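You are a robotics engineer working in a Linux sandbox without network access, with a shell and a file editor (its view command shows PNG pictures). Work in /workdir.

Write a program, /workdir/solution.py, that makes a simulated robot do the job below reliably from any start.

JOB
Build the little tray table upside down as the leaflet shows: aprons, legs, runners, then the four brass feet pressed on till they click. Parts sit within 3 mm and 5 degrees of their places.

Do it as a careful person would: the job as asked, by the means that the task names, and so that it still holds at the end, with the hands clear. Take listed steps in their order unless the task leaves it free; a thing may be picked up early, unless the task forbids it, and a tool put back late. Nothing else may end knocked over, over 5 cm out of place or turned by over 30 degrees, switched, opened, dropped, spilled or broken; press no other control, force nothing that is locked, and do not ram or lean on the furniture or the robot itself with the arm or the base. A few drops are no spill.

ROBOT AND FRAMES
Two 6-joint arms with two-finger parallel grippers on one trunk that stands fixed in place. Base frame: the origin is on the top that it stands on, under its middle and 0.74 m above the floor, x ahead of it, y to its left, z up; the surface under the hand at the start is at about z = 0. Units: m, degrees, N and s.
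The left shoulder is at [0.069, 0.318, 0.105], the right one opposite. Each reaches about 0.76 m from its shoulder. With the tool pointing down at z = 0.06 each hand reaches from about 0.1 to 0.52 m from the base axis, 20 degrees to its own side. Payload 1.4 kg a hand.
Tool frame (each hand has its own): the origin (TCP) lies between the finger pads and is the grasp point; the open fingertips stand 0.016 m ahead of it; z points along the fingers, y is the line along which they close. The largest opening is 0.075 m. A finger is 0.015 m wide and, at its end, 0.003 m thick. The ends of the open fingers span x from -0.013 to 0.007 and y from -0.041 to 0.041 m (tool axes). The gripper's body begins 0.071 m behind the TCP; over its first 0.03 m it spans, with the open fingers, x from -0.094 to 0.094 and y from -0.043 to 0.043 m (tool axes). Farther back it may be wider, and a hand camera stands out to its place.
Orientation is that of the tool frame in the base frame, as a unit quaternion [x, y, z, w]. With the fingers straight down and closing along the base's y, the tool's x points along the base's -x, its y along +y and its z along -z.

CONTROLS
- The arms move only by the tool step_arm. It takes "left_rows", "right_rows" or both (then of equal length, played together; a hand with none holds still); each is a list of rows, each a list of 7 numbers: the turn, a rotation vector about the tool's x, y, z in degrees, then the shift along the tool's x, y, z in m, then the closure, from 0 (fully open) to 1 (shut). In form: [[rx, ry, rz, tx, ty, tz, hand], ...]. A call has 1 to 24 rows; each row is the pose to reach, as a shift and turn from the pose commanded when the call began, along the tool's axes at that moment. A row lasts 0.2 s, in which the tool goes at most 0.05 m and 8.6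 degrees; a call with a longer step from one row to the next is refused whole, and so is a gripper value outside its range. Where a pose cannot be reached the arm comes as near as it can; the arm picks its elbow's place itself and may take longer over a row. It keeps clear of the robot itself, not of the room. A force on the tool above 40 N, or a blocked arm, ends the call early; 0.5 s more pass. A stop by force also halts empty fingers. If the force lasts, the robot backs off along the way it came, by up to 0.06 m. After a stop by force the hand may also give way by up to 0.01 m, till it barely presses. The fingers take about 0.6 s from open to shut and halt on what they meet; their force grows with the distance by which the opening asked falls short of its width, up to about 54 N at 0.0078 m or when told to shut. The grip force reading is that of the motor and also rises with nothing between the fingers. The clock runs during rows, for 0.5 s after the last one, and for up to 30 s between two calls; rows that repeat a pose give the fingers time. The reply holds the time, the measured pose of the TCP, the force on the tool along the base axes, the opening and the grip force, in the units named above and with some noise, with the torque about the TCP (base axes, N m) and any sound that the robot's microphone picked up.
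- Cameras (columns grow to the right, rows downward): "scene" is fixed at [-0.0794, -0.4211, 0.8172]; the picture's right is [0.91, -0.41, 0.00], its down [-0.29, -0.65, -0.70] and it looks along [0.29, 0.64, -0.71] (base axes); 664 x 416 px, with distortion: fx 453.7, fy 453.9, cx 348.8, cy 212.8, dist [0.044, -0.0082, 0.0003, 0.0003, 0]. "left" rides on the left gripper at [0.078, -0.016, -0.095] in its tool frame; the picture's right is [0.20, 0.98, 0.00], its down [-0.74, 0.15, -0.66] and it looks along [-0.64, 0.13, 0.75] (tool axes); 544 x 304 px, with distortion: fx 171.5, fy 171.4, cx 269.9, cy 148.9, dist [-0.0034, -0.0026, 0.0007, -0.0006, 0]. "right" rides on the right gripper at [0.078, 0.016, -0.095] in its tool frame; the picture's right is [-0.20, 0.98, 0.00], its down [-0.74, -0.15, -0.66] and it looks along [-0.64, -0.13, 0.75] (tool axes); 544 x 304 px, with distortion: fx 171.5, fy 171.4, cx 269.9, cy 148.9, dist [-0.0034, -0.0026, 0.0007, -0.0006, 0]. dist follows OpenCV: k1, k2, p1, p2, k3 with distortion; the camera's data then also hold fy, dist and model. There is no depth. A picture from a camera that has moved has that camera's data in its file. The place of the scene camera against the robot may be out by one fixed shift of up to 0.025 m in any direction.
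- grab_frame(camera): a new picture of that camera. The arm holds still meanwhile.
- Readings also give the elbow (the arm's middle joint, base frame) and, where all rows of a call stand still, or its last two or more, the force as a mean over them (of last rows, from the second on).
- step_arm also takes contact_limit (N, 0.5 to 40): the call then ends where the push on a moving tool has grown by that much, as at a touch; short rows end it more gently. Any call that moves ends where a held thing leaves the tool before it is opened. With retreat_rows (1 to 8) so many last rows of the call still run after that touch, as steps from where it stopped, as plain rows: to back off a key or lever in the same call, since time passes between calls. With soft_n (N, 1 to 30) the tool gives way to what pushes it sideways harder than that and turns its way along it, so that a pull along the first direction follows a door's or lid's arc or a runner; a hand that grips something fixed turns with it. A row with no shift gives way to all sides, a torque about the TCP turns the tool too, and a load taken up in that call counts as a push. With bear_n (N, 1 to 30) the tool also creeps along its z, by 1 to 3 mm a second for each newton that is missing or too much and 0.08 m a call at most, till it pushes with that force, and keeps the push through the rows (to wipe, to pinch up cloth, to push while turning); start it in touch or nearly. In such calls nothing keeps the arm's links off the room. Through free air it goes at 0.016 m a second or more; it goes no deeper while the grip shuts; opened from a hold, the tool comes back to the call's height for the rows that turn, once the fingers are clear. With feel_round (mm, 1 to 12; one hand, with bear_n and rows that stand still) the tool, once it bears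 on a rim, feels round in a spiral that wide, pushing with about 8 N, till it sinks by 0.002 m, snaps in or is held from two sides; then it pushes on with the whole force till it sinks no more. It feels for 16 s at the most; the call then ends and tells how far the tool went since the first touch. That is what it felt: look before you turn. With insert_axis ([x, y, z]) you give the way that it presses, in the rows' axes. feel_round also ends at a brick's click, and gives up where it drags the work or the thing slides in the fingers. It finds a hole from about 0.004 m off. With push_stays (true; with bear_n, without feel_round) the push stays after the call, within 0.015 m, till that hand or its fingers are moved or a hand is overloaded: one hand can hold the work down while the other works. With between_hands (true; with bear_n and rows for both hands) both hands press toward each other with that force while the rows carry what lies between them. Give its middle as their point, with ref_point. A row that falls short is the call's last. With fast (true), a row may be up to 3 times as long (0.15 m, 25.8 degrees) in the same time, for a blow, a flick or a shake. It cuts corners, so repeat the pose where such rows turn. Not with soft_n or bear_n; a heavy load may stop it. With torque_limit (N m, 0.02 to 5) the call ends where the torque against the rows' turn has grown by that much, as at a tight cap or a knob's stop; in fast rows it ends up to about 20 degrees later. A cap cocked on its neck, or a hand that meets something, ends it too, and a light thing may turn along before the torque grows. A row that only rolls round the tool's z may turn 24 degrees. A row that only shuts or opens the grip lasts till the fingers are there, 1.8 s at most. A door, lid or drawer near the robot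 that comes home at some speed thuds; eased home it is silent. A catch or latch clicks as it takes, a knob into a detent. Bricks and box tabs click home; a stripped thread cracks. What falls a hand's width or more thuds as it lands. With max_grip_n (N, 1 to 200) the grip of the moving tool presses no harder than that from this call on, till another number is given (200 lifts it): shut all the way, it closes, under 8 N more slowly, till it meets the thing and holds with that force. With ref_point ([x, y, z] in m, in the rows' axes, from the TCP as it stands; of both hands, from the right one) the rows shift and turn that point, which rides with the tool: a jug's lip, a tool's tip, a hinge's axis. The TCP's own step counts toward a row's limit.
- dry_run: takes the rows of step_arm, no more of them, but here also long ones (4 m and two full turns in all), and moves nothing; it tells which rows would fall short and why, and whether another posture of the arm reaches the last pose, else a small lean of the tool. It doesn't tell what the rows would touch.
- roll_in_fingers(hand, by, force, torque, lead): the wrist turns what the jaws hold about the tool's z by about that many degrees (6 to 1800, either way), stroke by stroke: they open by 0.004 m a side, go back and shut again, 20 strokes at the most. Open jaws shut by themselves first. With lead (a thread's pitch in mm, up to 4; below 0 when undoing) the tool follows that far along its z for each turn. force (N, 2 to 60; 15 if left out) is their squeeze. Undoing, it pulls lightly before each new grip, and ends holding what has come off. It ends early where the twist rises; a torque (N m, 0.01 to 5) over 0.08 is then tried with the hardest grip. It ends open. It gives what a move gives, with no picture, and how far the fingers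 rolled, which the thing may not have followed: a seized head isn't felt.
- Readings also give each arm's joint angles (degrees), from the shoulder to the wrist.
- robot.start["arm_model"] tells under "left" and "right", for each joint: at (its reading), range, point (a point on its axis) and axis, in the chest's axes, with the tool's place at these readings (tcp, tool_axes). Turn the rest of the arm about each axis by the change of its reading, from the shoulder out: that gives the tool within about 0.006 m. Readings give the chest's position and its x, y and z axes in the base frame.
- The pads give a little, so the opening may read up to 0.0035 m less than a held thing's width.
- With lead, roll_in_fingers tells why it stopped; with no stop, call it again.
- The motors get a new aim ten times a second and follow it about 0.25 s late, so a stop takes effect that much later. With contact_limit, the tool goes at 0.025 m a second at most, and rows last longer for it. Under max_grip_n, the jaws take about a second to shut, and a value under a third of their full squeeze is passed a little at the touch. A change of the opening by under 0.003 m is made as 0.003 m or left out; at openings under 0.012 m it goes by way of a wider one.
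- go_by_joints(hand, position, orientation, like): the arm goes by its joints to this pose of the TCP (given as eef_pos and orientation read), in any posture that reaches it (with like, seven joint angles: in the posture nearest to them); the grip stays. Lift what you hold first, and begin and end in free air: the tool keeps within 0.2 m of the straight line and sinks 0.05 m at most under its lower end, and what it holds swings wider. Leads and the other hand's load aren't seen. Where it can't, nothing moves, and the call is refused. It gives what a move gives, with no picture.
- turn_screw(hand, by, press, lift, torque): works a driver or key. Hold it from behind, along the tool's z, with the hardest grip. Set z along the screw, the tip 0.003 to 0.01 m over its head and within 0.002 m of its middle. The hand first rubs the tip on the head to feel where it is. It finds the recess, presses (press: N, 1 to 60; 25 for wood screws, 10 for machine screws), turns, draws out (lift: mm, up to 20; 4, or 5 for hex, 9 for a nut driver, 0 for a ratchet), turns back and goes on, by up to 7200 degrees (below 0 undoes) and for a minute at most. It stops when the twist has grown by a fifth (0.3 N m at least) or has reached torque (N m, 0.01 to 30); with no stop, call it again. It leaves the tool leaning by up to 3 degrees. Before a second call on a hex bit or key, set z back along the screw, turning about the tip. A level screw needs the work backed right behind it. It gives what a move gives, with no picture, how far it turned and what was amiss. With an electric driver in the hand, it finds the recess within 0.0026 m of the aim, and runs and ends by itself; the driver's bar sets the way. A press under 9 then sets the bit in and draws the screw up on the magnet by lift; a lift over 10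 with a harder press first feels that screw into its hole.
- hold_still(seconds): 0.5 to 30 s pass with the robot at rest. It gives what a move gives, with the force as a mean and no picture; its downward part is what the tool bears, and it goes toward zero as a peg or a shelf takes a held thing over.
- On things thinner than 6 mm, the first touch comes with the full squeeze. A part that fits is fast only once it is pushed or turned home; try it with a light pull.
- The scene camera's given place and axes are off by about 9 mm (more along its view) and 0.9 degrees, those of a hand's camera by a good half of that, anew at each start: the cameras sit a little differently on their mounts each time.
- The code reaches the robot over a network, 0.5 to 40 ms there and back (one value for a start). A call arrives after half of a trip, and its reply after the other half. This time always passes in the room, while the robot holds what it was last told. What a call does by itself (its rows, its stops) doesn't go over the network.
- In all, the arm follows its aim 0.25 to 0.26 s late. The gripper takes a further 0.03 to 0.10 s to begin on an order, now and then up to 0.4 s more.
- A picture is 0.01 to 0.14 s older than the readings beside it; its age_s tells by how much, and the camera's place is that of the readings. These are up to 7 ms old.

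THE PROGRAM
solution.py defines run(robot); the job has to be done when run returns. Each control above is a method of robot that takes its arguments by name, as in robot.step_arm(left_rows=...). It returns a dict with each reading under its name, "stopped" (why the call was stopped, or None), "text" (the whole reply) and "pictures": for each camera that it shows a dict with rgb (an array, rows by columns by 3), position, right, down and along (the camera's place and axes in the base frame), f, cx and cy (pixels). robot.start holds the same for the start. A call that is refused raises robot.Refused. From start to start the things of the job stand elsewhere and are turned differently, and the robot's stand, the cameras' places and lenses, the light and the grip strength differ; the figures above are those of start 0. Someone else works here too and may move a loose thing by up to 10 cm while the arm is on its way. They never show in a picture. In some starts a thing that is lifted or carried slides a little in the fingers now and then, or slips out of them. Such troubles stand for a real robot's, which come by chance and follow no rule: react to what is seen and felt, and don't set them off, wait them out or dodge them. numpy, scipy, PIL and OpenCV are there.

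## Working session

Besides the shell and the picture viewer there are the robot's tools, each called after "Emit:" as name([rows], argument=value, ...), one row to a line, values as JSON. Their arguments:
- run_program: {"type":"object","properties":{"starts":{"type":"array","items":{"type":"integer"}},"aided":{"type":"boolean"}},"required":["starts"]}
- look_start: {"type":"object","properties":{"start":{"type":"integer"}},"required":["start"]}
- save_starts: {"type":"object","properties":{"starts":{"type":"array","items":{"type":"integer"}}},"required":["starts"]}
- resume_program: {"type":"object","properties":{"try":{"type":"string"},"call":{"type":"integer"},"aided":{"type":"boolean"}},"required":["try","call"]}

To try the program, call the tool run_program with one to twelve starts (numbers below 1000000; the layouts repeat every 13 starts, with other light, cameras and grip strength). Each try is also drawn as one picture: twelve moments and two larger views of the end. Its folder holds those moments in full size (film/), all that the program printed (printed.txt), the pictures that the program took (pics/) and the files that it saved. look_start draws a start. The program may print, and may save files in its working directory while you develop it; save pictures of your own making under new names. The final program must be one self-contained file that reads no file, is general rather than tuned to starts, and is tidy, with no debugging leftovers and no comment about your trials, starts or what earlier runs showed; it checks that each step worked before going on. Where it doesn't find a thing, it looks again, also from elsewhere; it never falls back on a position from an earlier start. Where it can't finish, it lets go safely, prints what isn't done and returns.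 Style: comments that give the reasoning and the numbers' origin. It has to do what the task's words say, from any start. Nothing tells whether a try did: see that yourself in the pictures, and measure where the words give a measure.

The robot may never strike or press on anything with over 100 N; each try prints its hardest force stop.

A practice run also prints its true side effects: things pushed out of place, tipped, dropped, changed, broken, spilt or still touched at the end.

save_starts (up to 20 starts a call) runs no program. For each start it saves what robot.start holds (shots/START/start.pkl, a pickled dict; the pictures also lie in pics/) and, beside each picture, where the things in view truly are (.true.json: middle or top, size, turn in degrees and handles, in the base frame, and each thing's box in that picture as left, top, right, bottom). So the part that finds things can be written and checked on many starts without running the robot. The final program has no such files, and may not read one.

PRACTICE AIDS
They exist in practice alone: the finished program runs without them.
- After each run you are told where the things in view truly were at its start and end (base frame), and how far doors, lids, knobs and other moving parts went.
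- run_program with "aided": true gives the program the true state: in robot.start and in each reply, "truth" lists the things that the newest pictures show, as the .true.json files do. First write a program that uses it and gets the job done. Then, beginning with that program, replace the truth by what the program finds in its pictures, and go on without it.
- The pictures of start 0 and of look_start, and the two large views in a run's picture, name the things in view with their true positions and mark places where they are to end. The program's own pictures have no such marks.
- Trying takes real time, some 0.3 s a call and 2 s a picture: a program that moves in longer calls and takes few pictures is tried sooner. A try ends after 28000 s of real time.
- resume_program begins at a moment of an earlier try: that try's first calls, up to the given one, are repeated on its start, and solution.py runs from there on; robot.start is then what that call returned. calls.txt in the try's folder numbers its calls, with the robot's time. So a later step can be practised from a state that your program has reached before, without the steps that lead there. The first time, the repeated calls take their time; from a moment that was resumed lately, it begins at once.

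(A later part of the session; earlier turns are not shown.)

```bash
cd /workdir && sed -n 1,270p src/h_work.py
```

```text
# ------------------------------------------------------------------------------------- the job

NUDGE = spread((0, 0, 3), (3, 3, 0))                # a part on the bench that isn't quite where it was seen
TOP_NUDGE = spread((0, 0, 1), (2, 2, 0))
LEAN = spread((0.25, 0.25, 0), (0.2, 0.2, 0))       # a leg has play in its pocket: about 0.5 mm at the peg
HOVER = 0.003
TALLEST = 0.125                                     # a leg on its rail; the hands stay above it while they search

# Rings of viewpoints round each arm's base: radii to try, the tool's tilt and spin, and the swings.
INNER_RINGS = (((0.17,), 12, 30, range(75, -76, -50)), ((0.29,), 16, 30, range(-62, 76, 33)))
OUTER_RING = (((0.4, 0.36, 0.32), 8, 85, range(-45, 56, 25)),)


class Lost(Trouble):
    """A thing isn't where it was."""


class Job:
    def __init__(self, robot):
        self.robot, self.rng, self.kinds = robot, np.random.default_rng(0), kinds()
        self.arms = [Arm(robot, side) for side in SIDES]
        self.scene, self.top, self.roughness = Scene(self.arms), None, None
        self.surveys = self.setbacks = 0
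        self.regrasp, self.bad_spots = False, []

    # What is where

    def other(self, arm):
        return self.arms[arm is self.arms[0]]

    def parts(self, shape, parent):
        return [thing for thing in self.scene.things if thing.shape is shape and thing.parent is parent]

    def free_places(self, kind):
        taken = [part.local[:3, 3] for part in self.parts(kind.shape, self.top)] if self.top else []
        return [place for place in kind.places if all(norm(place[:3, 3] - spot) > 0.02 for spot in taken)]

    def obstacles(self, *skip):
        """The bench, the pole and the arms' feet, and all things but these."""
        boxes = [(shift(z=-1), (2, 2, 1)), (shift(), (0.025, 0.025, 1)), (shift(), (0.05, 0.05, 0.08))]
        boxes += [(arm.base() @ shift(z=-0.05), (0.04, 0.04, 0.07)) for arm in self.arms]
        return boxes + [box for thing in self.scene.things if thing not in skip for box in thing.boxes()]

    def surroundings(self, arm, floor):
        """What a travelling arm keeps away from: also the other arm, and all below the floor's height."""
        other = self.other(arm)
        boxes = [(shift(*ball[:3]), [0.9 * ball[3]] * 3) for ball in other.balls(other.q) if ball[3] > 0.02]
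        return Boxes(boxes + self.obstacles(arm.held) + [(shift(), (2, 2, floor))])

    # Getting about

    def travel(self, arm, aim, floor=0.04):
        """Go round everything to a joint aim; the usual floor clears the trays' rims and racks."""
        arm.resync()
        arm.lag, arm.lag_looks = np.zeros(6), 0
        arm.glide(arm.route(aim, self.surroundings(arm, floor), self.rng))

    def travel_to_first(self, arm, aims, floor=0.04):
        """Go to the first of these joint aims that is in range and well clear.  Tells whether there was one."""
        aims = np.array(aims)
        gaps = clearance(self.surroundings(arm, floor), arm.balls(aims)).min(0)
        usable = aims[(arm.slacks(aims).min(-1) > -0.5 * DEG) & (gaps > 0.015)]
        if len(usable):
            self.travel(arm, usable[0], floor)
        return len(usable) > 0

    def park(self, arm):
        aim = np.array([90 * SIDES[arm.side], -5, 80, 80, 0, 0]) * DEG
        if np.abs(arm.aim - aim).max() > 2 * DEG:
            self.travel(arm, aim, floor=0.075)

    def rise(self, arm, height):
        """Straight up, as far as that is in range without leaning, then on up."""
        goal, path = shift(z=height) @ arm.pose, straight(arm.pose, shift(z=height) @ arm.pose, 10)
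        upright = path[np.cumprod(arm.room(path) > -DEG) > 0]
        if 0 < len(upright) < len(path):
            arm.go(upright[-1])
        arm.go(goal if len(upright) == len(path) else arm.leaning(goal))

    # Looking

    def view(self, arm):
        view = View(self.robot.grab_frame(camera=arm.side)["pictures"][arm.side], arm, arm.width)
        arm.q = view.q
        return view

    def look(self, arm, measure_held=False):
        """Take a picture and measure the top in it, and whether the held part has slid.

        The held part always looks the same, so measuring it again and again would only pile up
        the errors of its model.
        """
        view = self.view(arm)
        view.mask_gripper()
        self.scene.begin(view)
        view.top_fit = self.scene.observe(view, self.top, TOP_NUDGE, quality=0.55)
        if arm.held:
            slide = arm.snapshot.slide(view) if arm.snapshot else None
            if slide is not None:
                note("SLID", twist(slide) * SC)
                arm.held.local = slide @ arm.held.local
                into = adjoint(inv(arm.held.local) @ self.pads(arm))
                self.scene.filter.loosen(arm.held, into @ spread((0.1, 1.2, 0.1), (0.7, 0.1, 0.8)) @ into.T)
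            if measure_held or slide is not None and arm.held.shape.tint == LIGHT_WOOD:
                self.scene.observe(view, arm.held)
            if measure_held or slide is not None or not arm.snapshot:
                arm.snapshot = Snapshot(view, arm.held, self.pads(arm))
        return view

    def pads(self, arm):
        """The tool frame, turned about the line of closing till its z runs along the held part's."""
        x, _, z, _ = arm.held.local[:, Z]
        return turn(Y, np.arctan2(x, z))

    def look_from_aside(self, arm, part, tool):
        """Look from behind this pose of the tool and turned aside, which shows what a view along the part hides."""
        middle, aims = shift(*part.pose[:3, 3]), []
        for back in (0.06, 0.09, 0.13):
            both = [middle @ turn(Z, angle * DEG) @ inv(middle) @ tool @ shift(z=-back) for angle in (45, -45)]
            aims += sorted((arm.joints_for(arm.leaning(pose)) for pose in both), key=lambda aim: abs(aim[5]))
        self.travel_to_first(arm, aims)
        return self.look(arm)

    def check(self, view, part, move=NUDGE):
        """Measure a part in a view.  Raises Lost if neither its edges nor its colour are there."""
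        fit = self.scene.observe(view, part, move, quality=0.3)
        tint, area = tint_cover(view, part)
        note("check", part.shape.name, fit.points, fit.quality, fit.good, tint / (area + 1), area)
        seen = tint >= SEARCHES[part.shape].least_share * area
        if area > 60 and not (seen or fit.good and fit.quality > 0.5):
            raise Lost(f"a {part.shape.name} isn't where it was")
        return fit

    # Finding everything

    def wake(self):
        """Get both hands up, and measure how each camera sits by the look of its open fingers."""
        for arm in self.arms:
            self.rise(arm, 0.05)
            arm.glide([arm.raised(arm.q[0])])
            self.travel(arm, arm.raised(SIDES[arm.side] * 70 * DEG), TALLEST)
            self.scene.observe(self.view(arm), Thing(fingers_shape(FULL_WIDTH), np.eye(4), arm))

    def look_round(self, rings):
        """Views from rings round both arms; each survey after the first takes them from other places."""
        views = []
        for arm in self.arms:
            side, sign = SIDES[arm.side], (-1) ** self.surveys
            self.park(self.other(arm))
            if not arm.held:
                arm.grip(0.004)         # shut fingers hide less
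            for radii, tilt, spin, swings in rings:
                for swing in np.array(swings) + self.rng.uniform(-15, 15) * (self.surveys > 0):
                    ring = arm_base(arm.side) @ turn(Z, side * swing * DEG) @ shift(radii, 0, 0.135 if arm.held else 0.075)
                    aims, sign = solve(arm.base(), ring @ tool_pose(0, tilt * DEG)), -sign
                    aims[:, 3] = np.minimum(aims[:, 3], HIGHEST[3] - 2 * DEG)
                    aims[:, 4:] = sign * side * np.array([8, -spin]) * DEG
                    if self.travel_to_first(arm, aims, TALLEST):
                        views.append(self.view(arm))
                        views[-1].mask_gripper()
                        if arm.held:
                            views[-1].open[silhouette(views[-1], arm.held.boxes())] = 0
            self.park(arm)
            if arm.bench_colour is None:
                arm.bench_colour = bench_colour([view for view in views if view.arm is arm])
        return views

    def find_top(self, survey):
        """Find the top anew.  If it has been moved, what is already set in it moves along."""
        if self.top is None:
            self.top, = survey.find({TOP: 1}) or [None]
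        else:
            old, self.top.local = self.top.local, shift(z=-1)       # out of the way of the search
            trials = [Trial(survey, TOP, pose) for pose in survey.likely(TOP, 1)]
            self.top.local = old
            for trial in trials:
                pose = min(trial.pose, trial.pose @ turn(Z, np.pi), key=lambda T: norm(twist(inv(old) @ T)[:3]))
                change = twist(inv(old) @ pose)
                if trial.quality > 0.5 and (norm(change[3:]) > 0.008 or norm(change[:3]) > 2 * DEG):
                    self.top.local = pose
                    self.scene.attach(self.top, None, np.zeros((6, 6)), KNOWN_TURN * np.diag([0, 0, 1, 1, 1, 0]))
            self.scene.filter.loosen(self.top, TOP_NUDGE)
            survey.measure(self.top)
        if self.top is None:
            raise Lost("the top is nowhere to be seen")

    def take_stock(self):
        """Look the whole bench over and find all that is loose on it afresh."""
        survey = Survey(self.scene, self.look_round(INNER_RINGS))
        self.surveys += 1
        hints = [thing for thing in self.scene.things if thing.parent is None and thing is not self.top]
        for thing in hints:
            self.scene.remove(thing)
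        self.find_top(survey)
        survey.find({LEAFLET: 1, BASKET: 1}, hints)
        survey.views += self.look_round(OUTER_RING)         # this one comes near the leaflet
        for part in [part for part in self.scene.things if part.parent is self.top and part.shape is not FOOT]:
            tint, area = survey.cover(part)
            if area > 300 and tint < 0.15 * area:
                self.scene.remove(part)
        # A part that slipped from the fingers over its place may have fallen in.
        kind = self.next_kind()
        hints += [Thing(kind.shape, self.top.pose @ place) for place in self.free_places(kind) if self.surveys > 1]
        for tint in (LIGHT_WOOD, DARK_WOOD, BRASS):
            survey.find({kind.shape: len(kind.places) - sum(thing.shape is kind.shape for thing in self.scene.things)
                         for kind in self.kinds if kind.shape.tint == tint}, hints)
        survey.square_up([leg for leg in self.parts(LEG, None) if leg.pose[Z, 3] < 0.008])
        for part in self.parts(kind.shape, None):
            if kind.shape is not FOOT and self.seated(kind, part):
                self.scene.attach(part, self.top)
        self.roughness = survey.roughness()

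    # Choosing the next move

    def next_kind(self):
        """The first of the leaflet's steps that isn't done."""
        return next((kind for kind in self.kinds if self.free_places(kind)), None)

    def choose(self, kind):
        """The easiest move for a part of this kind that the robot accepts."""
        while True:
            move = self.easiest(kind)
            if move.cost == np.inf:
                raise Trouble(f"no {kind.shape.name} can be brought to its place")
            if all(move.arm.accepts(tool) for tool in move.tools):
                return move

    def easiest(self, kind):
        """A move into the table, or, if that is much harder, to a spot on the bench for a new grasp."""
        def costs(arm, pose, lift, skip=None, held=False):
            tools = pose @ (grasps if held else kind.grasps)
            cost = strain(arm, tools, lift, kind.opening, Boxes(self.obstacles(skip, *carried)))
            # After a setback chance has a say, so that the same thing isn't tried over and over.
            return cost + (0 if held and carried else kind.dislike) + self.setbacks * self.rng.random(cost.shape)

        def best(puts, frame, final):
            for (arm, part), take in takes.items():
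                for goal, put in puts[arm]:
                    k = (take.min(0) + put.min(0)).argmin()
                    first, last = take[:, k].argmin(), put[:, k].argmin()
                    yield Move(take[first, k] + put[last, k], arm, part, grasps[first, k], goal @ kind.turns[last],
                               final, frame @ goal @ grasps[last, k])

        def into_table(arm, held):
            return [(place, costs(arm, self.top.pose @ place, kind.entry + HOVER, held=held))
                    for place in self.free_places(kind)]

        carried = [arm.held for arm in self.arms if arm.held]
        if carried:
            grasps, takes = kind.turns[:, None] @ inv(carried[0].local), {(carried[0].parent, carried[0]): np.zeros((1, 1))}
        else:
            grasps = kind.grasps
            takes = {(arm, part): costs(arm, part.pose, 0.022, part) + self.under_fingertips(kind, part)
                     for arm in self.arms for part in self.parts(kind.shape, None)}
        if not takes:
            raise Lost(f"no {kind.shape.name} is in sight")
        arms = {arm for arm, _ in takes}
        moves = list(best({arm: into_table(arm, True) for arm in arms}, self.top.pose, True))
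        for move in moves:
            move.cost += 50 * self.regrasp
        if min(move.cost for move in moves) > 6:
            puts, stops = {arm: into_table(arm, False) for arm in self.arms}, {arm: [] for arm in arms}
            for spot, doubt in self.spots(kind):
                there = {arm: costs(arm, spot, 0.022) for arm in self.arms}
                onward = min((there[arm].min(0) + put.min(0)).min() for arm in self.arms for _, put in puts[arm])
                for arm in arms:
                    stops[arm].append((spot, (costs(arm, spot, 0.022, held=True) if carried else there[arm]) + onward + doubt + 2))
            moves += best(stops, np.eye(4), False)
        return min(moves, key=lambda move: move.cost)
```

```bash
cd /workdir && sed -n 271,520p src/h_work.py; cat dev/rec.py dev/x4.py dev/build.sh dev/L dev/LL
```

```text
    def under_fingertips(self, kind, part):
        """The cost of each grasp for bringing the fingertips down where a tray's rim may be."""
        if kind.tip_height > 0.01:
            return 0.0
        tips = grid((-TIP_HALF, 0, TIP_HALF), np.outer((1, -1), kind.opening / 2 + np.array([0.002, 0.006])).ravel(), (FINGERTIP,))
        return 3 * self.roughness(carry(part.pose @ kind.grasps, tips)).mean(-1)

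    def spots(self, kind, count=16):
        """Clear, smooth spots on the bench between the arms, each with the cost of doubting that."""
        x, y, yaw = grid(np.arange(0.1, 0.4, 0.02), np.arange(-0.2, 0.21, 0.04), (0, 90 * DEG)).T
        poses = shift(x, y) @ turn(Z, yaw)
        half = kind.corners[0] + 0.008
        under = carry(poses, grid(np.linspace(-half[X], half[X], 40), np.linspace(-half[Y], half[Y], 7), (0,)))
        doubt = 8 * np.percentile(self.roughness(under), 92, axis=1)
        boxes = self.obstacles(*(arm.held for arm in self.arms))[1:] + [(T, (0.02, 0.02, 0.02)) for T in self.bad_spots]
        clear = clearance(Boxes(boxes), placed(poses, shape_balls(kind.shape))).min(0) > 0.015
        order = np.argsort(doubt + np.hypot(x - 0.15, y) / 0.15)
        return [(poses[k], doubt[k]) for k in order if clear[k]][:count]

    # Picking

    def pick(self, kind, move):
        arm, part = move.arm, move.part
        self.park(self.other(arm))
        arm.grip(kind.opening)
        self.scene.filter.loosen(part, spread((0, 0, 0.7), (2, 2, 1.5)))
        self.check(self.look_from_aside(arm, part, part.pose @ move.grasp), part)
        self.travel(arm, arm.joints_for(arm.leaning(shift(z=0.08 if kind.shape is LEG else 0.05) @ part.pose @ move.grasp)))
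        arm.go(arm.leaning(shift(z=0.032) @ part.pose @ move.grasp), settle=True)
        self.check(self.look(arm), part)
        arm.learn_lag()
        for _ in range(2):
            arm.go(part.pose @ move.grasp, settle=True)
            self.scene.observe(self.look(arm), part, NUDGE, quality=0.3)
            miss = arm.pose[:3, 3] - (part.pose @ move.grasp)[:3, 3]
            note("at part", miss / MM)
            if miss[Z] > 0.004:
                raise Trouble(f"something is in the fingers' way at a {kind.shape.name}")
            arm.learn_lag()
            if norm(miss) < 0.0012:
                break
        arm.grip(0)
        if abs(arm.width - kind.thickness + 0.001) > 0.003:     # the pads give by about 1 mm
            arm.grip(kind.opening)
            raise Lost(f"the fingers missed a {kind.shape.name}")
        self.take_over(arm, part, move.grasp)
        self.look(arm)
        self.rise(arm, 0.04)
        self.look(arm, measure_held=True)

    def take_over(self, arm, part, grasp):
        """The pads centre the part and square it up; a round one keeps its turn."""
        self.scene.attach(part, arm)
        arm.held, arm.snapshot, self.regrasp = part, None, False
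        pads, kept = self.pads(arm), np.diag([0, 1, part.shape in (LEG, FOOT), 1, 0, 1])
        into = adjoint(inv(part.local) @ pads)
        part.local = pads @ delta(kept @ twist(inv(pads) @ part.local @ grasp @ pads)) @ inv(grasp @ pads)
        self.scene.attach(part, arm, into @ kept @ np.linalg.inv(into),
                          into @ spread((0.4, 0.15, 0.45), (0.3, 0.4, 0.3)) @ into.T)

    # Putting in

    def offset(self, part, place):
        """The part's pose as seen from its place."""
        return inv(self.top.pose @ place) @ part.pose

    def corner_offsets(self, kind, part, place):
        return carry(self.offset(part, place), kind.corners) - kind.corners

    def seated(self, kind, part):
        """Whether a part is at a free place of its kind, within what the job allows."""
        for place, like in itertools.product(self.free_places(kind), kind.turns):
            change = twist(self.offset(part, place @ like))
            if norm(change[:3]) < 4.5 * DEG and norm(change[3:]) < 0.003:
                return self.corner_offsets(kind, part, place @ like)[:, Z].max() < 0.0045
        return False

    def over(self, arm, place, height):
        return self.top.pose @ place @ shift(z=height) @ inv(arm.held.local)

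    def sight_place(self, arm, kind, place, measure_held=False):
        """Look at a place.  Gives it as it truly is: for runners and feet, moved along with the legs' pegs."""
        view = self.look(arm, measure_held)
        if view.top_fit.points > 40 and not view.top_fit.good and view.top_fit.quality < 0.5:
            raise Lost("the top isn't where it was")
        leans = []
        for leg in self.parts(LEG, self.top) if kind.shape in (RUNNER, FOOT) else ():
            if (np.abs((inv(place) @ leg.local)[:2, 3]) < kind.corners[0, :2]).all():
                self.scene.filter.loosen(leg, LEAN)
                self.scene.observe(view, leg, 16 * LEAN)
                peg = (leg.local @ shift(z=LEG_HEIGHT))[:2, 3]
                leans.append(np.clip(peg - np.sign(peg) * (LEG_X, LEG_Y), -0.004, 0.004))
                note("peg", leans[-1] / MM)
        return shift(*np.mean(leans or [(0, 0)], 0)) @ place

    def lower(self, arm, kind, place, heights, sway=0.0):
        """Down through these heights with a shake, swaying and twisting by so much.  Gives the height reached."""
        k = np.arange(len(heights))
        sways = shift(sway * np.cos(k), sway * np.sin(k)) @ turn(Z, sway / kind.corners[0, X] * np.sin(0.7 * k))
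        aims = np.array([arm.joints_for(self.over(arm, place @ T, height)) for T, height in zip(sways, heights)])
        aims += arm.shake(aims[0]) * 1.5 * (-1.0) ** k[:, None]
        arm.play(np.vstack([aims, arm.joints_for(self.over(arm, place, heights[-1]))]))
        note("lowered", twist(self.offset(arm.held, place)) * SC)
        return self.offset(arm.held, place)[Z, 3]

    def insert(self, kind, move):
        arm, part = move.arm, move.part
        self.park(self.other(arm))
        self.travel(arm, arm.joints_for(arm.leaning(self.over(arm, move.goal, kind.entry + 0.025))))
        place = self.sight_place(arm, kind, move.goal, measure_held=kind.shape.tint == LIGHT_WOOD)
        level, arm.snapped = kind.entry, False
        # If it sticks, it is tried on a widening spiral, and turned either way by its play.
        for attempt, play in enumerate((0, 0, 1, -1, 0, 1, -1, 2, -2, 0)):
            radius = 0.0009 * np.sqrt(max(attempt - 1, 0))
            aside = (shift(radius * np.cos(2.4 * attempt), radius * np.sin(2.4 * attempt))
                     @ turn(Z, play * 0.0006 / kind.corners[0, X]))
            for _ in range(3):
                arm.go(self.over(arm, place @ aside, level + HOVER), settle=True)
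                place = self.sight_place(arm, kind, move.goal)
                arm.learn_lag()
                note("seen", attempt, twist(self.offset(part, place @ aside)) * SC)
                if norm(self.corner_offsets(kind, part, place @ aside)[:, :2]).max() < 0.0012:
                    break
            heights = np.linspace(level + HOVER, level - 0.005, 12)
            if self.lower(arm, kind, place @ aside, heights, 0.0007 * (attempt > 0)) < level - 0.002:
                self.lower(arm, kind, place, np.linspace(level - 0.005, -0.004, 6 + int(level / 0.003)))
            self.look(arm)
            height = self.corner_offsets(kind, part, place)[:, Z].max()
            note("down", twist(self.offset(part, place)) * SC, height / MM)
            if kind.shape is FOOT:
                if height < 0.0045 and self.press_home(arm, place):     # on the peg it stands 1 to 3 mm high
                    break
            elif height < 0.0035:
                break
            level = GROOVE_DEPTH if kind.shape is LEG and height < 0.02 else kind.entry
        else:
            raise Trouble(f"a {kind.shape.name} won't go in")
        if kind.shape is FOOT:      # the click says more than the pictures
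            self.scene.attach(part, self.top)
            part.local = place
            self.let_go(arm, kind)
        else:
            self.scene.attach(part, None, cov=spread(0.7, 0.7))
            self.let_go(arm, kind)
            fit = self.check(self.look_from_aside(arm, part, move.tools[-1]), part, spread(2, 3))
            note("released", twist(self.offset(part, place)) * SC, self.seated(kind, part))
            if not self.seated(kind, part):
                raise Trouble(f"a {kind.shape.name} isn't seated")
            self.scene.attach(part, self.top)
        self.setbacks = 0

    def press_home(self, arm, place):
        """Press a foot ever harder till it clicks; that takes 12 to 26 N, and the robot stops at 40.

        The legs stand loose and tip over at 1 cm, so the aim is moved against any lean.
        """
        aside = np.zeros(2)
        for newtons in (10, 14, 18, 22, 26, 30, 33):
            with contextlib.suppress(Trouble):
                arm.press(self.over(arm, place @ shift(*aside), -0.001), (self.top.pose @ place)[:3, 3], newtons)
            offset = self.offset(arm.held, place)[:3, 3]
            note("press", newtons, twist(self.offset(arm.held, place)) * SC, arm.reply[arm.side + "_ft_force"], arm.snapped)
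            if arm.snapped or norm(offset[:2]) > 0.005 or offset[Z] < -0.005:
                break
            aside -= 0.7 * offset[:2]
        return arm.snapped

    def put_down(self, kind, move):
        arm, part = move.arm, move.part
        self.park(self.other(arm))
        self.travel(arm, arm.joints_for(arm.leaning(shift(z=0.04) @ move.goal @ inv(part.local))))
        self.look(arm)
        # The bench and a tray's floor will do, but not a rim or a rack, which are 15 mm high.
        for height, stride in ((0.006, 0.005), (-0.003, 0.002)):
            arm.go(shift(z=height) @ move.goal @ inv(part.local), stride, settle=height < 0)
            note("put", twist(inv(move.goal) @ part.pose) * SC)
            if part.pose[Z, 3] > max(height + 0.005, 0.008):
                self.bad_spots.append(move.goal)
                raise Trouble("something is in the way on the bench")
        self.scene.attach(part, None, cov=spread(0.7, 0.7))
        self.let_go(arm, kind)

    def let_go(self, arm, kind):
        """Take the push off, open, and rise."""
        arm.held = None
        arm.glide([arm.q])
        arm.grip(kind.opening)
        self.rise(arm, 0.065 if kind.shape is LEG else 0.03)

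    # The whole of it

    def recover(self, trouble):
        """Get the hands clear, and find out how things stand."""
        self.setbacks += 1
        self.regrasp = not isinstance(trouble, Lost) and any(arm.held for arm in self.arms)
        for arm in self.arms:
            if arm.pose[Z, 3] < 0.2:
                self.rise(arm, 0.05)
            if arm.held and arm.width < 0.004:
                self.scene.remove(arm.held)
                arm.held, self.regrasp = None, False
        self.take_stock()

    def build(self):
        """Work till the table stands, or till one step has failed five times over."""
        self.wake()
        trouble = None
        for _ in range(80):         # about 30 moves are needed
            try:
                if trouble:
                    self.recover(trouble)
                elif self.roughness is None:
                    self.take_stock()
                trouble, kind = None, self.next_kind()
                if kind is None:
                    return
                move = self.choose(kind)
                note("MOVE", kind.shape.name, move.arm.side, "held" if move.arm.held else "", move.part.pose[:3, 3] / MM, move.goal[:3, 3] / MM, move.final, move.cost, twist(inv(tool_pose(0, 0)) @ move.grasp) * SC)
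                step = self.pick if not move.arm.held else self.insert if move.final else self.put_down
                step(kind, move)
            except (Trouble, self.robot.Refused) as error:
                print("Setback:", error)
                note("SETBACK", error)
                trouble = error
                if self.setbacks >= 5:
                    return

    def finish(self):
        """Set down what is still held, take the hands away, and tell what isn't done."""
        for arm in self.arms:
            with contextlib.suppress(Trouble, self.robot.Refused):
                if arm.pose[Z, 3] < 0.2:
                    self.rise(arm, 0.05)
                if arm.held:
                    kind = next(kind for kind in self.kinds if kind.shape is arm.held.shape)
                    self.regrasp = True
                    move = self.choose(kind)
                    if not move.final:
                        self.put_down(kind, move)
                self.park(arm)
        missing = [f"{len(self.free_places(kind))} x {kind.shape.name}" for kind in self.kinds if self.free_places(kind)]
        print("Not fitted: " + ", ".join(missing) if missing else "The table is built.")


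def run(robot):
    job = Job(robot)
    job.build()
    job.finish()
# ---- development harness
import pickle, time, os, traceback
np.set_printoptions(precision=4,suppress=True,linewidth=200)
SC=np.r_[[1/DEG]*3,[1e3]*3]
class Recorder:
    def __init__(s,robot):
        s.r=robot;s.start=robot.start;s.Refused=robot.Refused;s.f=open('log.pkl','wb');s.n=0;s.truth={};s.clock=0;s.put('start',{},robot.start)
    def put(s,name,k,r):
        r=dict(r);r['pictures']={c:{a:b for a,b in p.items() if a!='rgb'} for c,p in (r.get('pictures') or {}).items()}
        pickle.dump((name,k,r),s.f);s.f.flush();s.clock=r.get('clock',s.clock)
        if r.get('truth'): s.truth=r['truth']
        if r.get('heard') or r.get('stopped'):say('%4d %6.1f  !!'%(s.n,s.clock),name,r.get('heard'),r.get('stopped'))
    def __getattr__(s,name):
        def call(**k):
            r=getattr(s.r,name)(**k);s.n+=1;s.put(name,k,r);return r
        return call
REC=None
LOG=open('log.txt','w') if __name__!='lib' else None
def say(*a,**k):print(*a,file=LOG,flush=True)
def note(*a):
    a=[round(float(x),2) if isinstance(x,(float,np.floating)) else x for x in a]
    say('%4d %6.1f'%(REC.n,REC.clock) if REC else '',*[np.round(x,2) if isinstance(x,(np.ndarray,float)) and np.abs(x).max()>.7 else x for x in a],flush=True)
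_observe=Scene.observe
def observe(self,view,thing,*m,**k):
    f=_observe(self,view,thing,*m,**k)
    if REC and REC.verbose and f.points:
        say('        fit',thing.shape.name,'held' if isinstance(thing.parent,Arm) else '',f.points,'q%.2f s%.1f'%(f.quality,f.surprise),'MOVED' if np.any(f.extra) else '','' if f.good else 'BAD',(f.change*SC).round(1))
    if REC and REC.verbose and f.points: pickle.dump((view.number,thing.shape.name,f.outline.pixel.astype('f4'),f.support.astype('f2'),f.pose,f.good),REC.fits);REC.fits.flush()
    return f
Scene.observe=observe
_fit=Scene.fit
def fit(self,view,thing,extra=0.0):
    f=_fit(self,view,thing,extra)
    if REC and REC.verbose:pickle.dump(dict(view=view.number,name=thing.shape.name,parent=type(thing.parent).__name__,expected=self.expect(view,thing)[0],cov=f.cov,loose=bool(np.any(extra)),hiders=[(np.float32(a),b) for a,b in self.hiders(view,thing).boxes],mount=view.arm.mount(),width=view.width,quality=f.quality,pose=f.pose,camera=view.arm.camera(view.q)[0]),REC.inputs);REC.inputs.flush()
    return f
Scene.fit=fit
_view=Job.view
def view(self,arm):
    v=_view(self,arm);v.number=REC.pics=REC.pics+1
    if REC.verbose:say('      pic',v.number,arm.side,'w%.1f'%(arm.width*1e3))
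    return v
Job.view=view
def record(robot):
    global REC
    REC=Recorder(robot);REC.verbose=False;REC.pics=0;REC.inputs=open('inputs.pkl','wb');REC.fits=open('fits.pkl','wb');return REC
_take=Job.take_stock
def take_stock(self):
    REC.verbose=False;t=time.process_time()
    try:_take(self)
    finally:
        REC.verbose=True;note('stock cpu %.0f'%(time.process_time()-t),[(t.shape.name[:2],type(t.parent).__name__[0]) for t in self.scene.things])
Job.take_stock=take_stock
_run=run
def run(robot):
    robot=record(robot);t=time.process_time()
    try:_run(robot)
    except Exception:
        traceback.print_exc(file=LOG);traceback.print_exc()
    robot.grab_frame(camera='scene');print('clock',robot.clock,'cpu %.0f'%(time.process_time()-t))
#!/bin/bash
cd /workdir; (echo "import os; os.environ['OMP_NUM_THREADS']=os.environ['OPENBLAS_NUM_THREADS']='1'"; cat src/*.py dev/rec.py "$@") > solution.py
#!/bin/bash
# L run [from to] : the log without fits
grep -v "^        fit\|^      pic\| slide " /workdir/runs/$1/log.txt | awk -v a=${2:-0} -v b=${3:-99999} '$1>=a && $1<=b' | cut -c1-${W:-150}
#!/bin/bash
awk -v a=${2:-0} -v b=${3:-99999} '/^ *[0-9]+ +[0-9]/{n=$1} n>=a && n<=b' /workdir/runs/$1/log.txt | cut -c1-${W:-150}
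```

```bash
cd /workdir && for s in 27 32 36 37; do echo == $s; dev/L 015_start$s | grep -E "MOVE|SETBACK|at part|!!|found foot" | grep -A400 "MOVE foot" | head -48 | cut -c1-170; done; cat dev/show.py dev/w5.py dev/lib.py
```

```text
== 27
 358  655.9 MOVE foot left  [337.71 447.31   4.74] [-82.  66. 119.] True 1.38 [  7.85   7.85 -89.75  -0.     2.78 -19.3 ]
 367  674.3 at part [-0.0788 -0.6835  0.5973]
 371  677.5 MOVE foot left held [337.12 447.37  40.65] [-82.  66. 119.] True 0.74 [  7.83   7.76 -89.93  -0.1    1.86 -19.78]
 384  704.9  !! step_arm snap None
 387  708.3 MOVE foot left  [298.87 607.77  -0.1 ] [ 82.  66. 119.] True 2.71 [ -3.93  -3.93 -89.94  -0.    -1.39 -18.96]
 396  727.2 at part [0.15 0.19 1.12]
 400  730.4 MOVE foot left held [299.03 607.34  35.76] [ 82.  66. 119.] True 0.66 [ -4.08  -4.09 -90.04  -0.09  -1.21 -20.09]
 401  734.9  !! step_arm thud stopped in row 19 (left hand): the held thing left the tool; the commanded pose is now the measured one
 401  734.9 SETBACK the left arm stopped short (stopped in row 19 (left hand): the held thing left the tool; the commanded pose is now the measured on
 472  864.3 found foot [163.03 389.86  -0.84] 0.62 0.45 11.22 True
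 472  864.3 found foot [348.66 557.07   4.03] 0.68 0.37 6.68 False
 472  864.3 found foot [449.62 423.63  -5.23] 0.39 0.26 5.23 True
 472  864.3 MOVE foot left  [349.28 556.97   5.63] [ 82. -66. 119.] True 2.51 [  3.93  -9.48  44.88   1.96   1.96 -19.3 ]
 480  887.7 at part [-2.4   1.03  2.75]
 482  891.3 at part [-2.53  0.64  1.62]
 486  894.6 MOVE foot left held [351.17 555.83  40.71] [ 82.  66. 119.] True 0.67 [  3.71  -9.07  44.5    3.53   3.57 -20.53]
 530  977.1 SETBACK a foot won't go in
 577 1059.3  !! step_arm thud stopped in row 16 (left hand): the held thing left the tool; the commanded pose is now the measured one
 577 1059.3 SETBACK the left arm stopped short (stopped in row 16 (left hand): the held thing left the tool; the commanded pose is now the measured on
 648 1189.4 found foot [162.83 389.64  -0.05] 0.7 0.43 11.06 False
 648 1189.4 found foot [449.36 424.73   0.22] 0.55 0.23 5.49 False
 648 1189.4 found foot [367.98 289.64   0.48] 0.48 0.29 7.0 False
 648 1189.4 MOVE foot left  [449.58 424.79  -0.06] [ 82.  66. 119.] True 3.59 [ -3.93  -3.93 -89.94  -0.    -1.39 -18.96]
 654 1208.6 SETBACK a foot isn't where it was
 726 1345.6 found foot [162.46 389.98  -0.37] 0.7 0.38 13.68 True
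 726 1345.6 found foot [367.87 289.15   1.02] 0.68 0.3 11.98 True
 726 1345.6 found foot [460.63 481.04   0.15] 0.68 0.37 10.04 False
 726 1345.6 MOVE foot left  [460.41 481.03  -0.31] [ 82.  66. 119.] True 3.11 [  0.    -5.     0.     1.39   0.   -18.96]
 734 1368.9 at part [0.5552 0.0067 0.4368]
 738 1371.7 MOVE foot left held [461.53 480.82  36.06] [ 82.  66. 119.] True 1.16 [  0.    -5.03   0.24   0.85   0.08 -19.4 ]
 747 1388.6  !! step_arm snap None
 750 1391.7 MOVE foot left  [367.85 289.15   1.06] [ 82. -66. 119.] True 3.17 [  2.62  -9.77  29.92   2.41   1.39 -19.3 ]
 759 1408.9 at part [2.38 2.08 9.21]
 759 1408.9 SETBACK something is in the fingers' way at a foot
 830 1539.7 found foot [163.93 389.7   -1.34] 0.61 0.38 10.72 True
 830 1539.7 found foot [367.87 288.59   0.52] 0.6 0.28 10.7 True
 830 1539.7 MOVE foot left  [367.79 288.57   0.56] [ 82. -66. 119.] True 3.44 [  0.65  -4.97  14.99   1.35   0.36 -18.96]
 838 1561.6 at part [-1.54  1.8   2.56]
 840 1565.2 at part [-0.77  1.58  2.4 ]
 842 1567.4 SETBACK the fingers missed a foot
 913 1704.1 found foot [163.29 389.14   0.16] 0.71 0.35 12.99 True
 913 1704.1 found foot [367.57 287.94   1.13] 0.5 0.24 7.91 True
 913 1704.1 MOVE foot left  [163.28 389.12   0.27] [ 82. -66. 119.] True 3.66 [ -3.93  14.65  29.83  -3.59  -2.07 -19.51]
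 921 1724.6 at part [-0.6873 -0.2451 -0.5457]
 925 1727.9 MOVE foot left held [162.07 389.29  38.27] [ 82. -66. 119.] True 1.62 [ -3.85  14.51  29.55  -3.15  -1.79 -19.14]
 936 1749.7  !! step_arm snap None
 939 1753.4 MOVE foot left  [367.43 287.7    1.29] [-82. -66. 119.] True 3.23 [  3.93 -14.65  29.83   3.59   2.07 -19.51]
 949 1774.7 at part [3.28 1.26 4.96]
== 32
 377  662.1 MOVE foot right  [365.12 -19.17   4.87] [ 82.  66. 119.] True 1.89 [   4.58    3.52 -104.92    0.36    1.35  -18.96]
 385  676.9 at part [-0.42 -0.65  6.13]
 385  676.9 SETBACK something is in the fingers' way at a foot
 458  809.1 found foot [266.36 213.06   4.2 ] 0.7 0.45 21.17 True
 458  809.1 found foot [364.48 -20.15   5.32] 0.72 0.39 14.98 True
 458  809.1 found foot [ 372.59 -101.04   -0.68] 0.8 0.35 14.71 True
 458  809.1 found foot [107.74 122.85   0.62] 0.65 0.34 9.95 True
 458  809.1 MOVE foot right  [364.4  -20.19   5.5 ] [ 82.  66. 119.] True 2.76 [ -0.    0.  -90.   -0.   -0.  -18.5]
 467  836.3 at part [-0.55 -1.17 -0.8 ]
 469  839.7 at part [-0.18 -0.07  1.43]
 471  842.3 SETBACK the fingers missed a foot
 542  977.7 found foot [263.93 213.43   5.04] 0.75 0.41 17.45 True
 542  977.7 found foot [373.33 -99.84  -1.29] 0.79 0.32 11.28 True
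 542  977.7 found foot [362.75 -19.45   4.43] 0.48 0.4 9.18 True
 542  977.7 found foot [107.94 123.07  -0.75] 0.4 0.27 4.13 True
 542  977.7 MOVE foot right  [362.7  -19.28   4.15] [ 82. -66. 119.] True 3.23 [ -0.    0.  -75.   -0.   -0.  -18.5]
 551 1007.1 at part [ 0.47 -0.08  5.95]
 551 1007.1 SETBACK something is in the fingers' way at a foot
 624 1137.1 found foot [263.81 213.39   4.76] 0.73 0.43 20.2 True
 624 1137.1 found foot [361.03 -18.3    5.9 ] 0.64 0.41 13.97 True
 624 1137.1 found foot [ 372.43 -100.92   -1.14] 0.8 0.33 11.99 True
 624 1137.1 found foot [106.75 123.09  -0.08] 0.7 0.32 9.83 True
 624 1137.1 MOVE foot right  [360.96 -18.05   6.06] [ 82.  66. 119.] True 3.21 [  11.77    4.88 -134.58    1.96    1.96  -19.3 ]
 633 1160.3 at part [-1.19  1.28  5.75]
 633 1160.3 SETBACK something is in the fingers' way at a foot
 706 1299.8 found foot [263.54 213.24   4.74] 0.78 0.43 18.53 True
 706 1299.8 found foot [362.73 -19.08   5.63] 0.53 0.4 11.49 True
 706 1299.8 found foot [ 371.39 -100.21    1.32] 0.71 0.33 11.2 True
 706 1299.8 found foot [108.46 123.48  -0.13] 0.68 0.31 8.58 True
 706 1299.8 MOVE foot right  [362.79 -19.11   6.06] [ 82. -66. 119.] True 3.38 [ -3.93   9.48  44.88  -1.96  -1.96 -19.3 ]
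 715 1327.1 at part [-0.02  1.97  6.78]
 715 1327.1 SETBACK something is in the fingers' way at a foot
 789 1464.4 found foot [263.8  213.3    4.95] 0.75 0.42 19.27 True
 789 1464.4 found foot [362.76 -19.81   4.26] 0.78 0.41 17.64 True
 789 1464.4 found foot [ 372.67 -101.12   -0.21] 0.75 0.39 15.87 True
 789 1464.4 found foot [107.2  122.75  -0.16] 0.67 0.31 8.08 True
 789 1464.4 MOVE foot right  [362.56 -19.82   4.49] [ 82.  66. 119.] True 3.54 [ -10.47   -6.04 -119.64   -1.39   -2.41  -19.3 ]
 798 1494.0 at part [2.27 0.65 3.94]
 800 1497.5 at part [2.87 0.57 4.  ]
 800 1497.5 SETBACK something is in the fingers' way at a foot
== 36
 372  676.2 MOVE foot left  [418.41 386.36   5.36] [ 82.  66. 119.] True 2.12 [  1.31  -4.89  29.98   1.21   0.7  -18.96]
 381  693.1 at part [-0.85  0.38  0.61]
 385  695.8 MOVE foot left held [418.06 386.72  40.47] [ 82.  66. 119.] True 0.92 [  1.3   -4.86  29.99   2.19   1.2  -19.55]
 394  712.3  !! step_arm snap None
 397  715.6 MOVE foot left  [454.04 595.67   0.03] [-82.  66. 119.] True 2.89 [ -9.81  12.79  74.55  -1.07  -4.   -19.51]
 405  730.6 at part [-0.36  2.56  5.46]
 405  730.6 SETBACK something is in the fingers' way at a foot
== 37
 348  611.0 MOVE foot left  [290.29 533.74   3.75] [-82.  66. 119.] True 1.55 [  7.85   7.85 -89.75  -0.     2.78 -19.3 ]
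 356  627.0 at part [-0.3624 -0.0885 -0.0962]
 360  630.1 MOVE foot left held [289.18 531.03  39.94] [-82.  66. 119.] True 1.07 [  7.94   7.89 -89.77  -0.11   2.56 -18.92]
 371  653.5  !! step_arm snap None
 374  657.0 MOVE foot left  [272.1  664.76   4.74] [ 82. -66. 119.] True 2.67 [ -3.93  -3.93 -89.94  -0.    -1.39 -18.96]
 383  675.5 at part [-0.49 -0.59  0.99]
 385  678.9 at part [ 1.15 -0.75 -0.81]
 389  681.3 MOVE foot left held [273.34 664.31  39.23] [ 82. -66. 119.] True 1.23 [ -3.78  -3.79 -90.08  -0.05  -2.26 -17.63]
 398  698.4  !! step_arm snap None
 401  701.6 MOVE foot left  [424.86 348.34  -0.09] [-82. -66. 119.] True 2.91 [  2.62  -9.77  29.92   2.41   1.39 -19.3 ]
 410  718.3 at part [-0.84  0.24 -0.31]
 414  721.3 MOVE foot left held [424.67 347.81  36.04] [-82. -66. 119.] True 0.93 [  2.63  -9.73  30.14   3.23   1.84 -18.4 ]
 427  746.1  !! step_arm snap None
 430  749.5 MOVE foot left  [258.18 380.34   0.5 ] [ 82.  66. 119.] True 4.6 [  0.    -5.     0.     1.39   0.   -18.96]
 439  766.5 at part [ 1.61 -0.23 10.  ]
 439  766.5 SETBACK something is in the fingers' way at a foot
 510  893.3 found foot [258.59 381.17  -1.33] 0.72 0.37 14.65 True
 510  893.3 MOVE foot left  [258.44 381.23  -1.44] [ 82.  66. 119.] True 5.58 [  0.    -5.     0.     1.39   0.   -18.96]
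 518  911.7 at part [ 0.13 -1.37 12.44]
 518  911.7 SETBACK something is in the fingers' way at a foot
 590 1045.5 found foot [259.   381.59  -1.  ] 0.69 0.35 14.81 True
 590 1045.5 MOVE foot left  [258.7  381.41  -0.46] [ 82.  66. 119.] True 5.58 [  0.   -10.     0.     2.78   0.   -19.3 ]
 598 1065.0 at part [ 1.35  0.07 10.19]
 598 1065.0 SETBACK something is in the fingers' way at a foot
 669 1188.5 found foot [258.15 381.3   -0.11] 0.72 0.33 13.14 True
 669 1188.5 MOVE foot left  [258.08 381.33  -0.11] [ 82.  66. 119.] True 5.33 [  0.    -5.     0.     1.39   0.   -18.96]
 677 1207.7 at part [-0.29 -0.1  10.31]
 677 1207.7 SETBACK something is in the fingers' way at a foot
 748 1339.5 found foot [258.79 380.59  -0.03] 0.73 0.27 10.76 True
 748 1339.5 SETBACK no leg is in sight
 818 1485.6 found foot [258.59 380.98   0.99] 0.72 0.38 19.25 True
 818 1485.6 SETBACK no leg is in sight
# show.py run pic pic ... [-s scale] [-c crop] : pictures with their fitted points
from lib import *
a=sys.argv[1:];run=a.pop(0);sc=2;crop=None;raw=False;cols=None
if '-s' in a:i=a.index('-s');sc=float(a[i+1]);del a[i:i+2]
if '-n' in a:i=a.index('-n');cols=int(a[i+1]);del a[i:i+2]
if '-c' in a:i=a.index('-c');crop=list(map(int,a[i+1].split(',')));del a[i:i+2]
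if '-r' in a:a.remove('-r');raw=True
log=loadlog(run);P=[p for n,k,r in log if n=='grab_frame' for c,p in r['pictures'].items() if c!='scene']
F=[];f=open(f'../runs/{run}/fits.pkl','rb')
while True:
    try:F.append(pickle.load(f))
    except EOFError:break
ims=[]
for n in map(int,a):
    im=cv2.resize(withrgb(P[n-1])['rgb'],None,fx=sc,fy=sc,interpolation=cv2.INTER_CUBIC)
    for m,name,px,sup,pose,good in F:
        if m==n and not raw:
            for u,w in zip(px,sup):cv2.circle(im,tuple(((u+.5)*sc*16-8).astype(int)),14,((0,255,0) if good else (0,255,255)) if w>0.3 else (255,0,255),-1,cv2.LINE_AA,4)
    if crop:im=im[int(crop[1]*sc):int(crop[3]*sc),int(crop[0]*sc):int(crop[2]*sc)].copy()
    cv2.putText(im,str(n),(3,18),0,.7,(255,255,0),2);ims.append(im)
sheet('../pics/a.png',ims,cols or max(1,int(1900//ims[0].shape[1])))
from lib import *
run=sys.argv[1];log=loadlog(run);a,b=int(sys.argv[2]),int(sys.argv[3]);name=sys.argv[4] if len(sys.argv)>4 else ''
for i in range(a,b+1):
    n,k,r=log[i]
    s='left' if 'left_rows' in k else 'right'
    if n=='step_arm':print(i,s,len(k[s+'_rows']),r['clock'],r[s+'_eef_pos'],'w',r[s+'_width'],r[s+'_finger_force'],r[s+'_ft_force'],r['heard'] if 'heard' in r else '',(r['stopped'] or '')[:50])
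    if n=='grab_frame':print(i,'pic',[(t['centre'],t['yaw'],t.get('tilt')) for t in r.get('truth') or [] if name and name in t['name']])
import os
os.environ['OMP_NUM_THREADS']=os.environ['OPENBLAS_NUM_THREADS']='1'
import glob,pickle,time,sys
for _f in sorted(glob.glob('/workdir/src/*.py')): exec(compile(open(_f).read(),_f,'exec'))
np.set_printoptions(precision=4,suppress=True,linewidth=170)
SC=np.r_[[1/DEG]*3,[1e3]*3]
def read(r,side):
    T=shift(*r[side+'_eef_pos']);T[:3,:3]=Rotation.from_quat(r[side+'_orientation']).as_matrix();return T
def sheet(name,ims,cols):
    H=max(i.shape[0] for i in ims);W=max(i.shape[1] for i in ims)
    ims=[cv2.copyMakeBorder(i,0,H-i.shape[0],0,W-i.shape[1],0) for i in ims]
    while len(ims)%cols: ims.append(ims[0]*0)
    cv2.imwrite(name,np.vstack([np.hstack(ims[i:i+cols]) for i in range(0,len(ims),cols)])[...,::-1])
def draw(v,fits,sc=2,text='',mask=True):
    im=cv2.resize(np.clip(v.rgb,0,255).astype(np.uint8),None,fx=sc,fy=sc,interpolation=cv2.INTER_CUBIC)
    if mask: cv2.drawContours(im,cv2.findContours(cv2.resize(v.open,None,fx=sc,fy=sc,interpolation=cv2.INTER_NEAREST),cv2.RETR_LIST,cv2.CHAIN_APPROX_NONE)[0],-1,(0,160,255),1)
    for f in fits:
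        if f.points:
            for u,w in zip(f.outline.pixel,f.support): cv2.circle(im,tuple(((u+.5)*sc*16-8).astype(int)),12,(0,255,0) if w>0.3 else (255,0,255),-1,cv2.LINE_AA,4)
    cv2.putText(im,text,(3,16),0,.55,(0,0,0),3);cv2.putText(im,text,(3,16),0,.55,(255,255,0),1)
    return im
def loadlog(run):
    d=f'/workdir/runs/{run}';f=open(d+'/log.pkl','rb');log=[]
    while True:
        try:log.append(pickle.load(f))
        except EOFError:break
    files=sorted(glob.glob(d+'/pics/*.png'),key=lambda p:int(os.path.basename(p).split('_')[0]));by={}
    for p in files:by.setdefault(os.path.basename(p)[:-4].split('_')[1],[]).append(p)
    for n,k,r in log:
        for c,p in r['pictures'].items():
            if by.get(c):p['file']=by[c].pop(0)
    return log
def withrgb(p): return dict(p,rgb=cv2.imread(p['file'])[...,::-1])
KIND={'tray table top':TOP,'long apron':LONG_APRON,'short apron':SHORT_APRON,'foot runner':RUNNER,'forked leg':LEG,'brass foot':FOOT}
def alltruth(log):
    out=[]
    for n,k,r in log:
        for t in r.get('truth') or []:
            if not any(o['name']==t['name'] and norm(np.subtract(o['centre'],t['centre']))<.004 for o in out):out.append(t)
    return out
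def truepose(t,sign=1):
    return shift(*t['centre'])@turn(Z,t['yaw']*DEG)@turn(Y,sign*t.get('tilt',0)*DEG)@shift(z=-t['size'][2]/2)
def survey(run):
    log=loadlog(run);st=log[0][2];arms={s:ArmModel(s,inv(read(st,s))@camera_pose(st['pictures'][s])) for s in SIDES};views=[]
    for n,k,r in log:
        if 'left_eef_pos' in r:last=r
        for s,p in r['pictures'].items():
            if s!='scene':v=View(withrgb(p),arms[s],last[s+'_width']);v.file=p['file'];views.append(v)
    return log,arms,views
def scatter(x,y,c,title=''):
    im=np.full((520,620,3),255,np.uint8);lo=np.array([min(x),min(y)]);hi=np.array([max(x),max(y)])
    f=lambda a,b:(int(60+(a-lo[0])/(hi[0]-lo[0])*540),int(480-(b-lo[1])/(hi[1]-lo[1])*450))
    for k,(l,h) in enumerate(zip(lo,hi)):
        st=10**np.floor(np.log10((h-l)/4));st*=1 if (h-l)/st<10 else 2 if (h-l)/st<20 else 5
        for t in np.arange(np.ceil(l/st),h/st)*st:
            a,b=(f(t,lo[1]),f(t,hi[1])) if k==0 else (f(lo[0],t),f(hi[0],t))
            cv2.line(im,a,b,(220,220,220));cv2.putText(im,'%g'%round(t,4),(a[0]-10,500) if k==0 else (5,a[1]+4),0,.4,(0,0,0))
    for a,b,k in zip(x,y,c):cv2.circle(im,f(a,b),2,[(0,160,0),(255,0,0),(0,0,255),(200,150,0),(200,0,200),(0,180,180),(0,0,0)][int(k)],-1)
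    cv2.putText(im,title,(60,18),0,.55,(0,0,0));return im
SHAPES={s.name:s for s in (TOP,LEG,RUNNER,FOOT,LONG_APRON,SHORT_APRON)}
def stream(path):
    f=open(path,'rb')
    while True:
        try:yield pickle.load(f)
        except EOFError:return
class FixedArm:
    def __init__(s,mount):s.side='left';s.nominal_mount=s.m=mount
    def mount(s):return s.m
def inputs(run,want=lambda d:True):
    log=loadlog(run);P=[p for n,k,r in log if n=='grab_frame' for c,p in r['pictures'].items() if c!='scene'];last=None
    for d in stream(f'../runs/{run}/inputs.pkl'):
        if not want(d):continue
        if last!=d['view']:
            v=View(withrgb(P[d['view']-1]),FixedArm(d['mount']),d['width']);v.mask_gripper();last=d['view'];v.number=last
        d['shape']=SHAPES[d['name']];d['hiders']=Boxes([(np.float64(a),b) for a,b in d['hiders']]);yield v,d
RUNS=lambda p:sorted(os.path.basename(x) for x in glob.glob(f'../runs/{p}*'))
```

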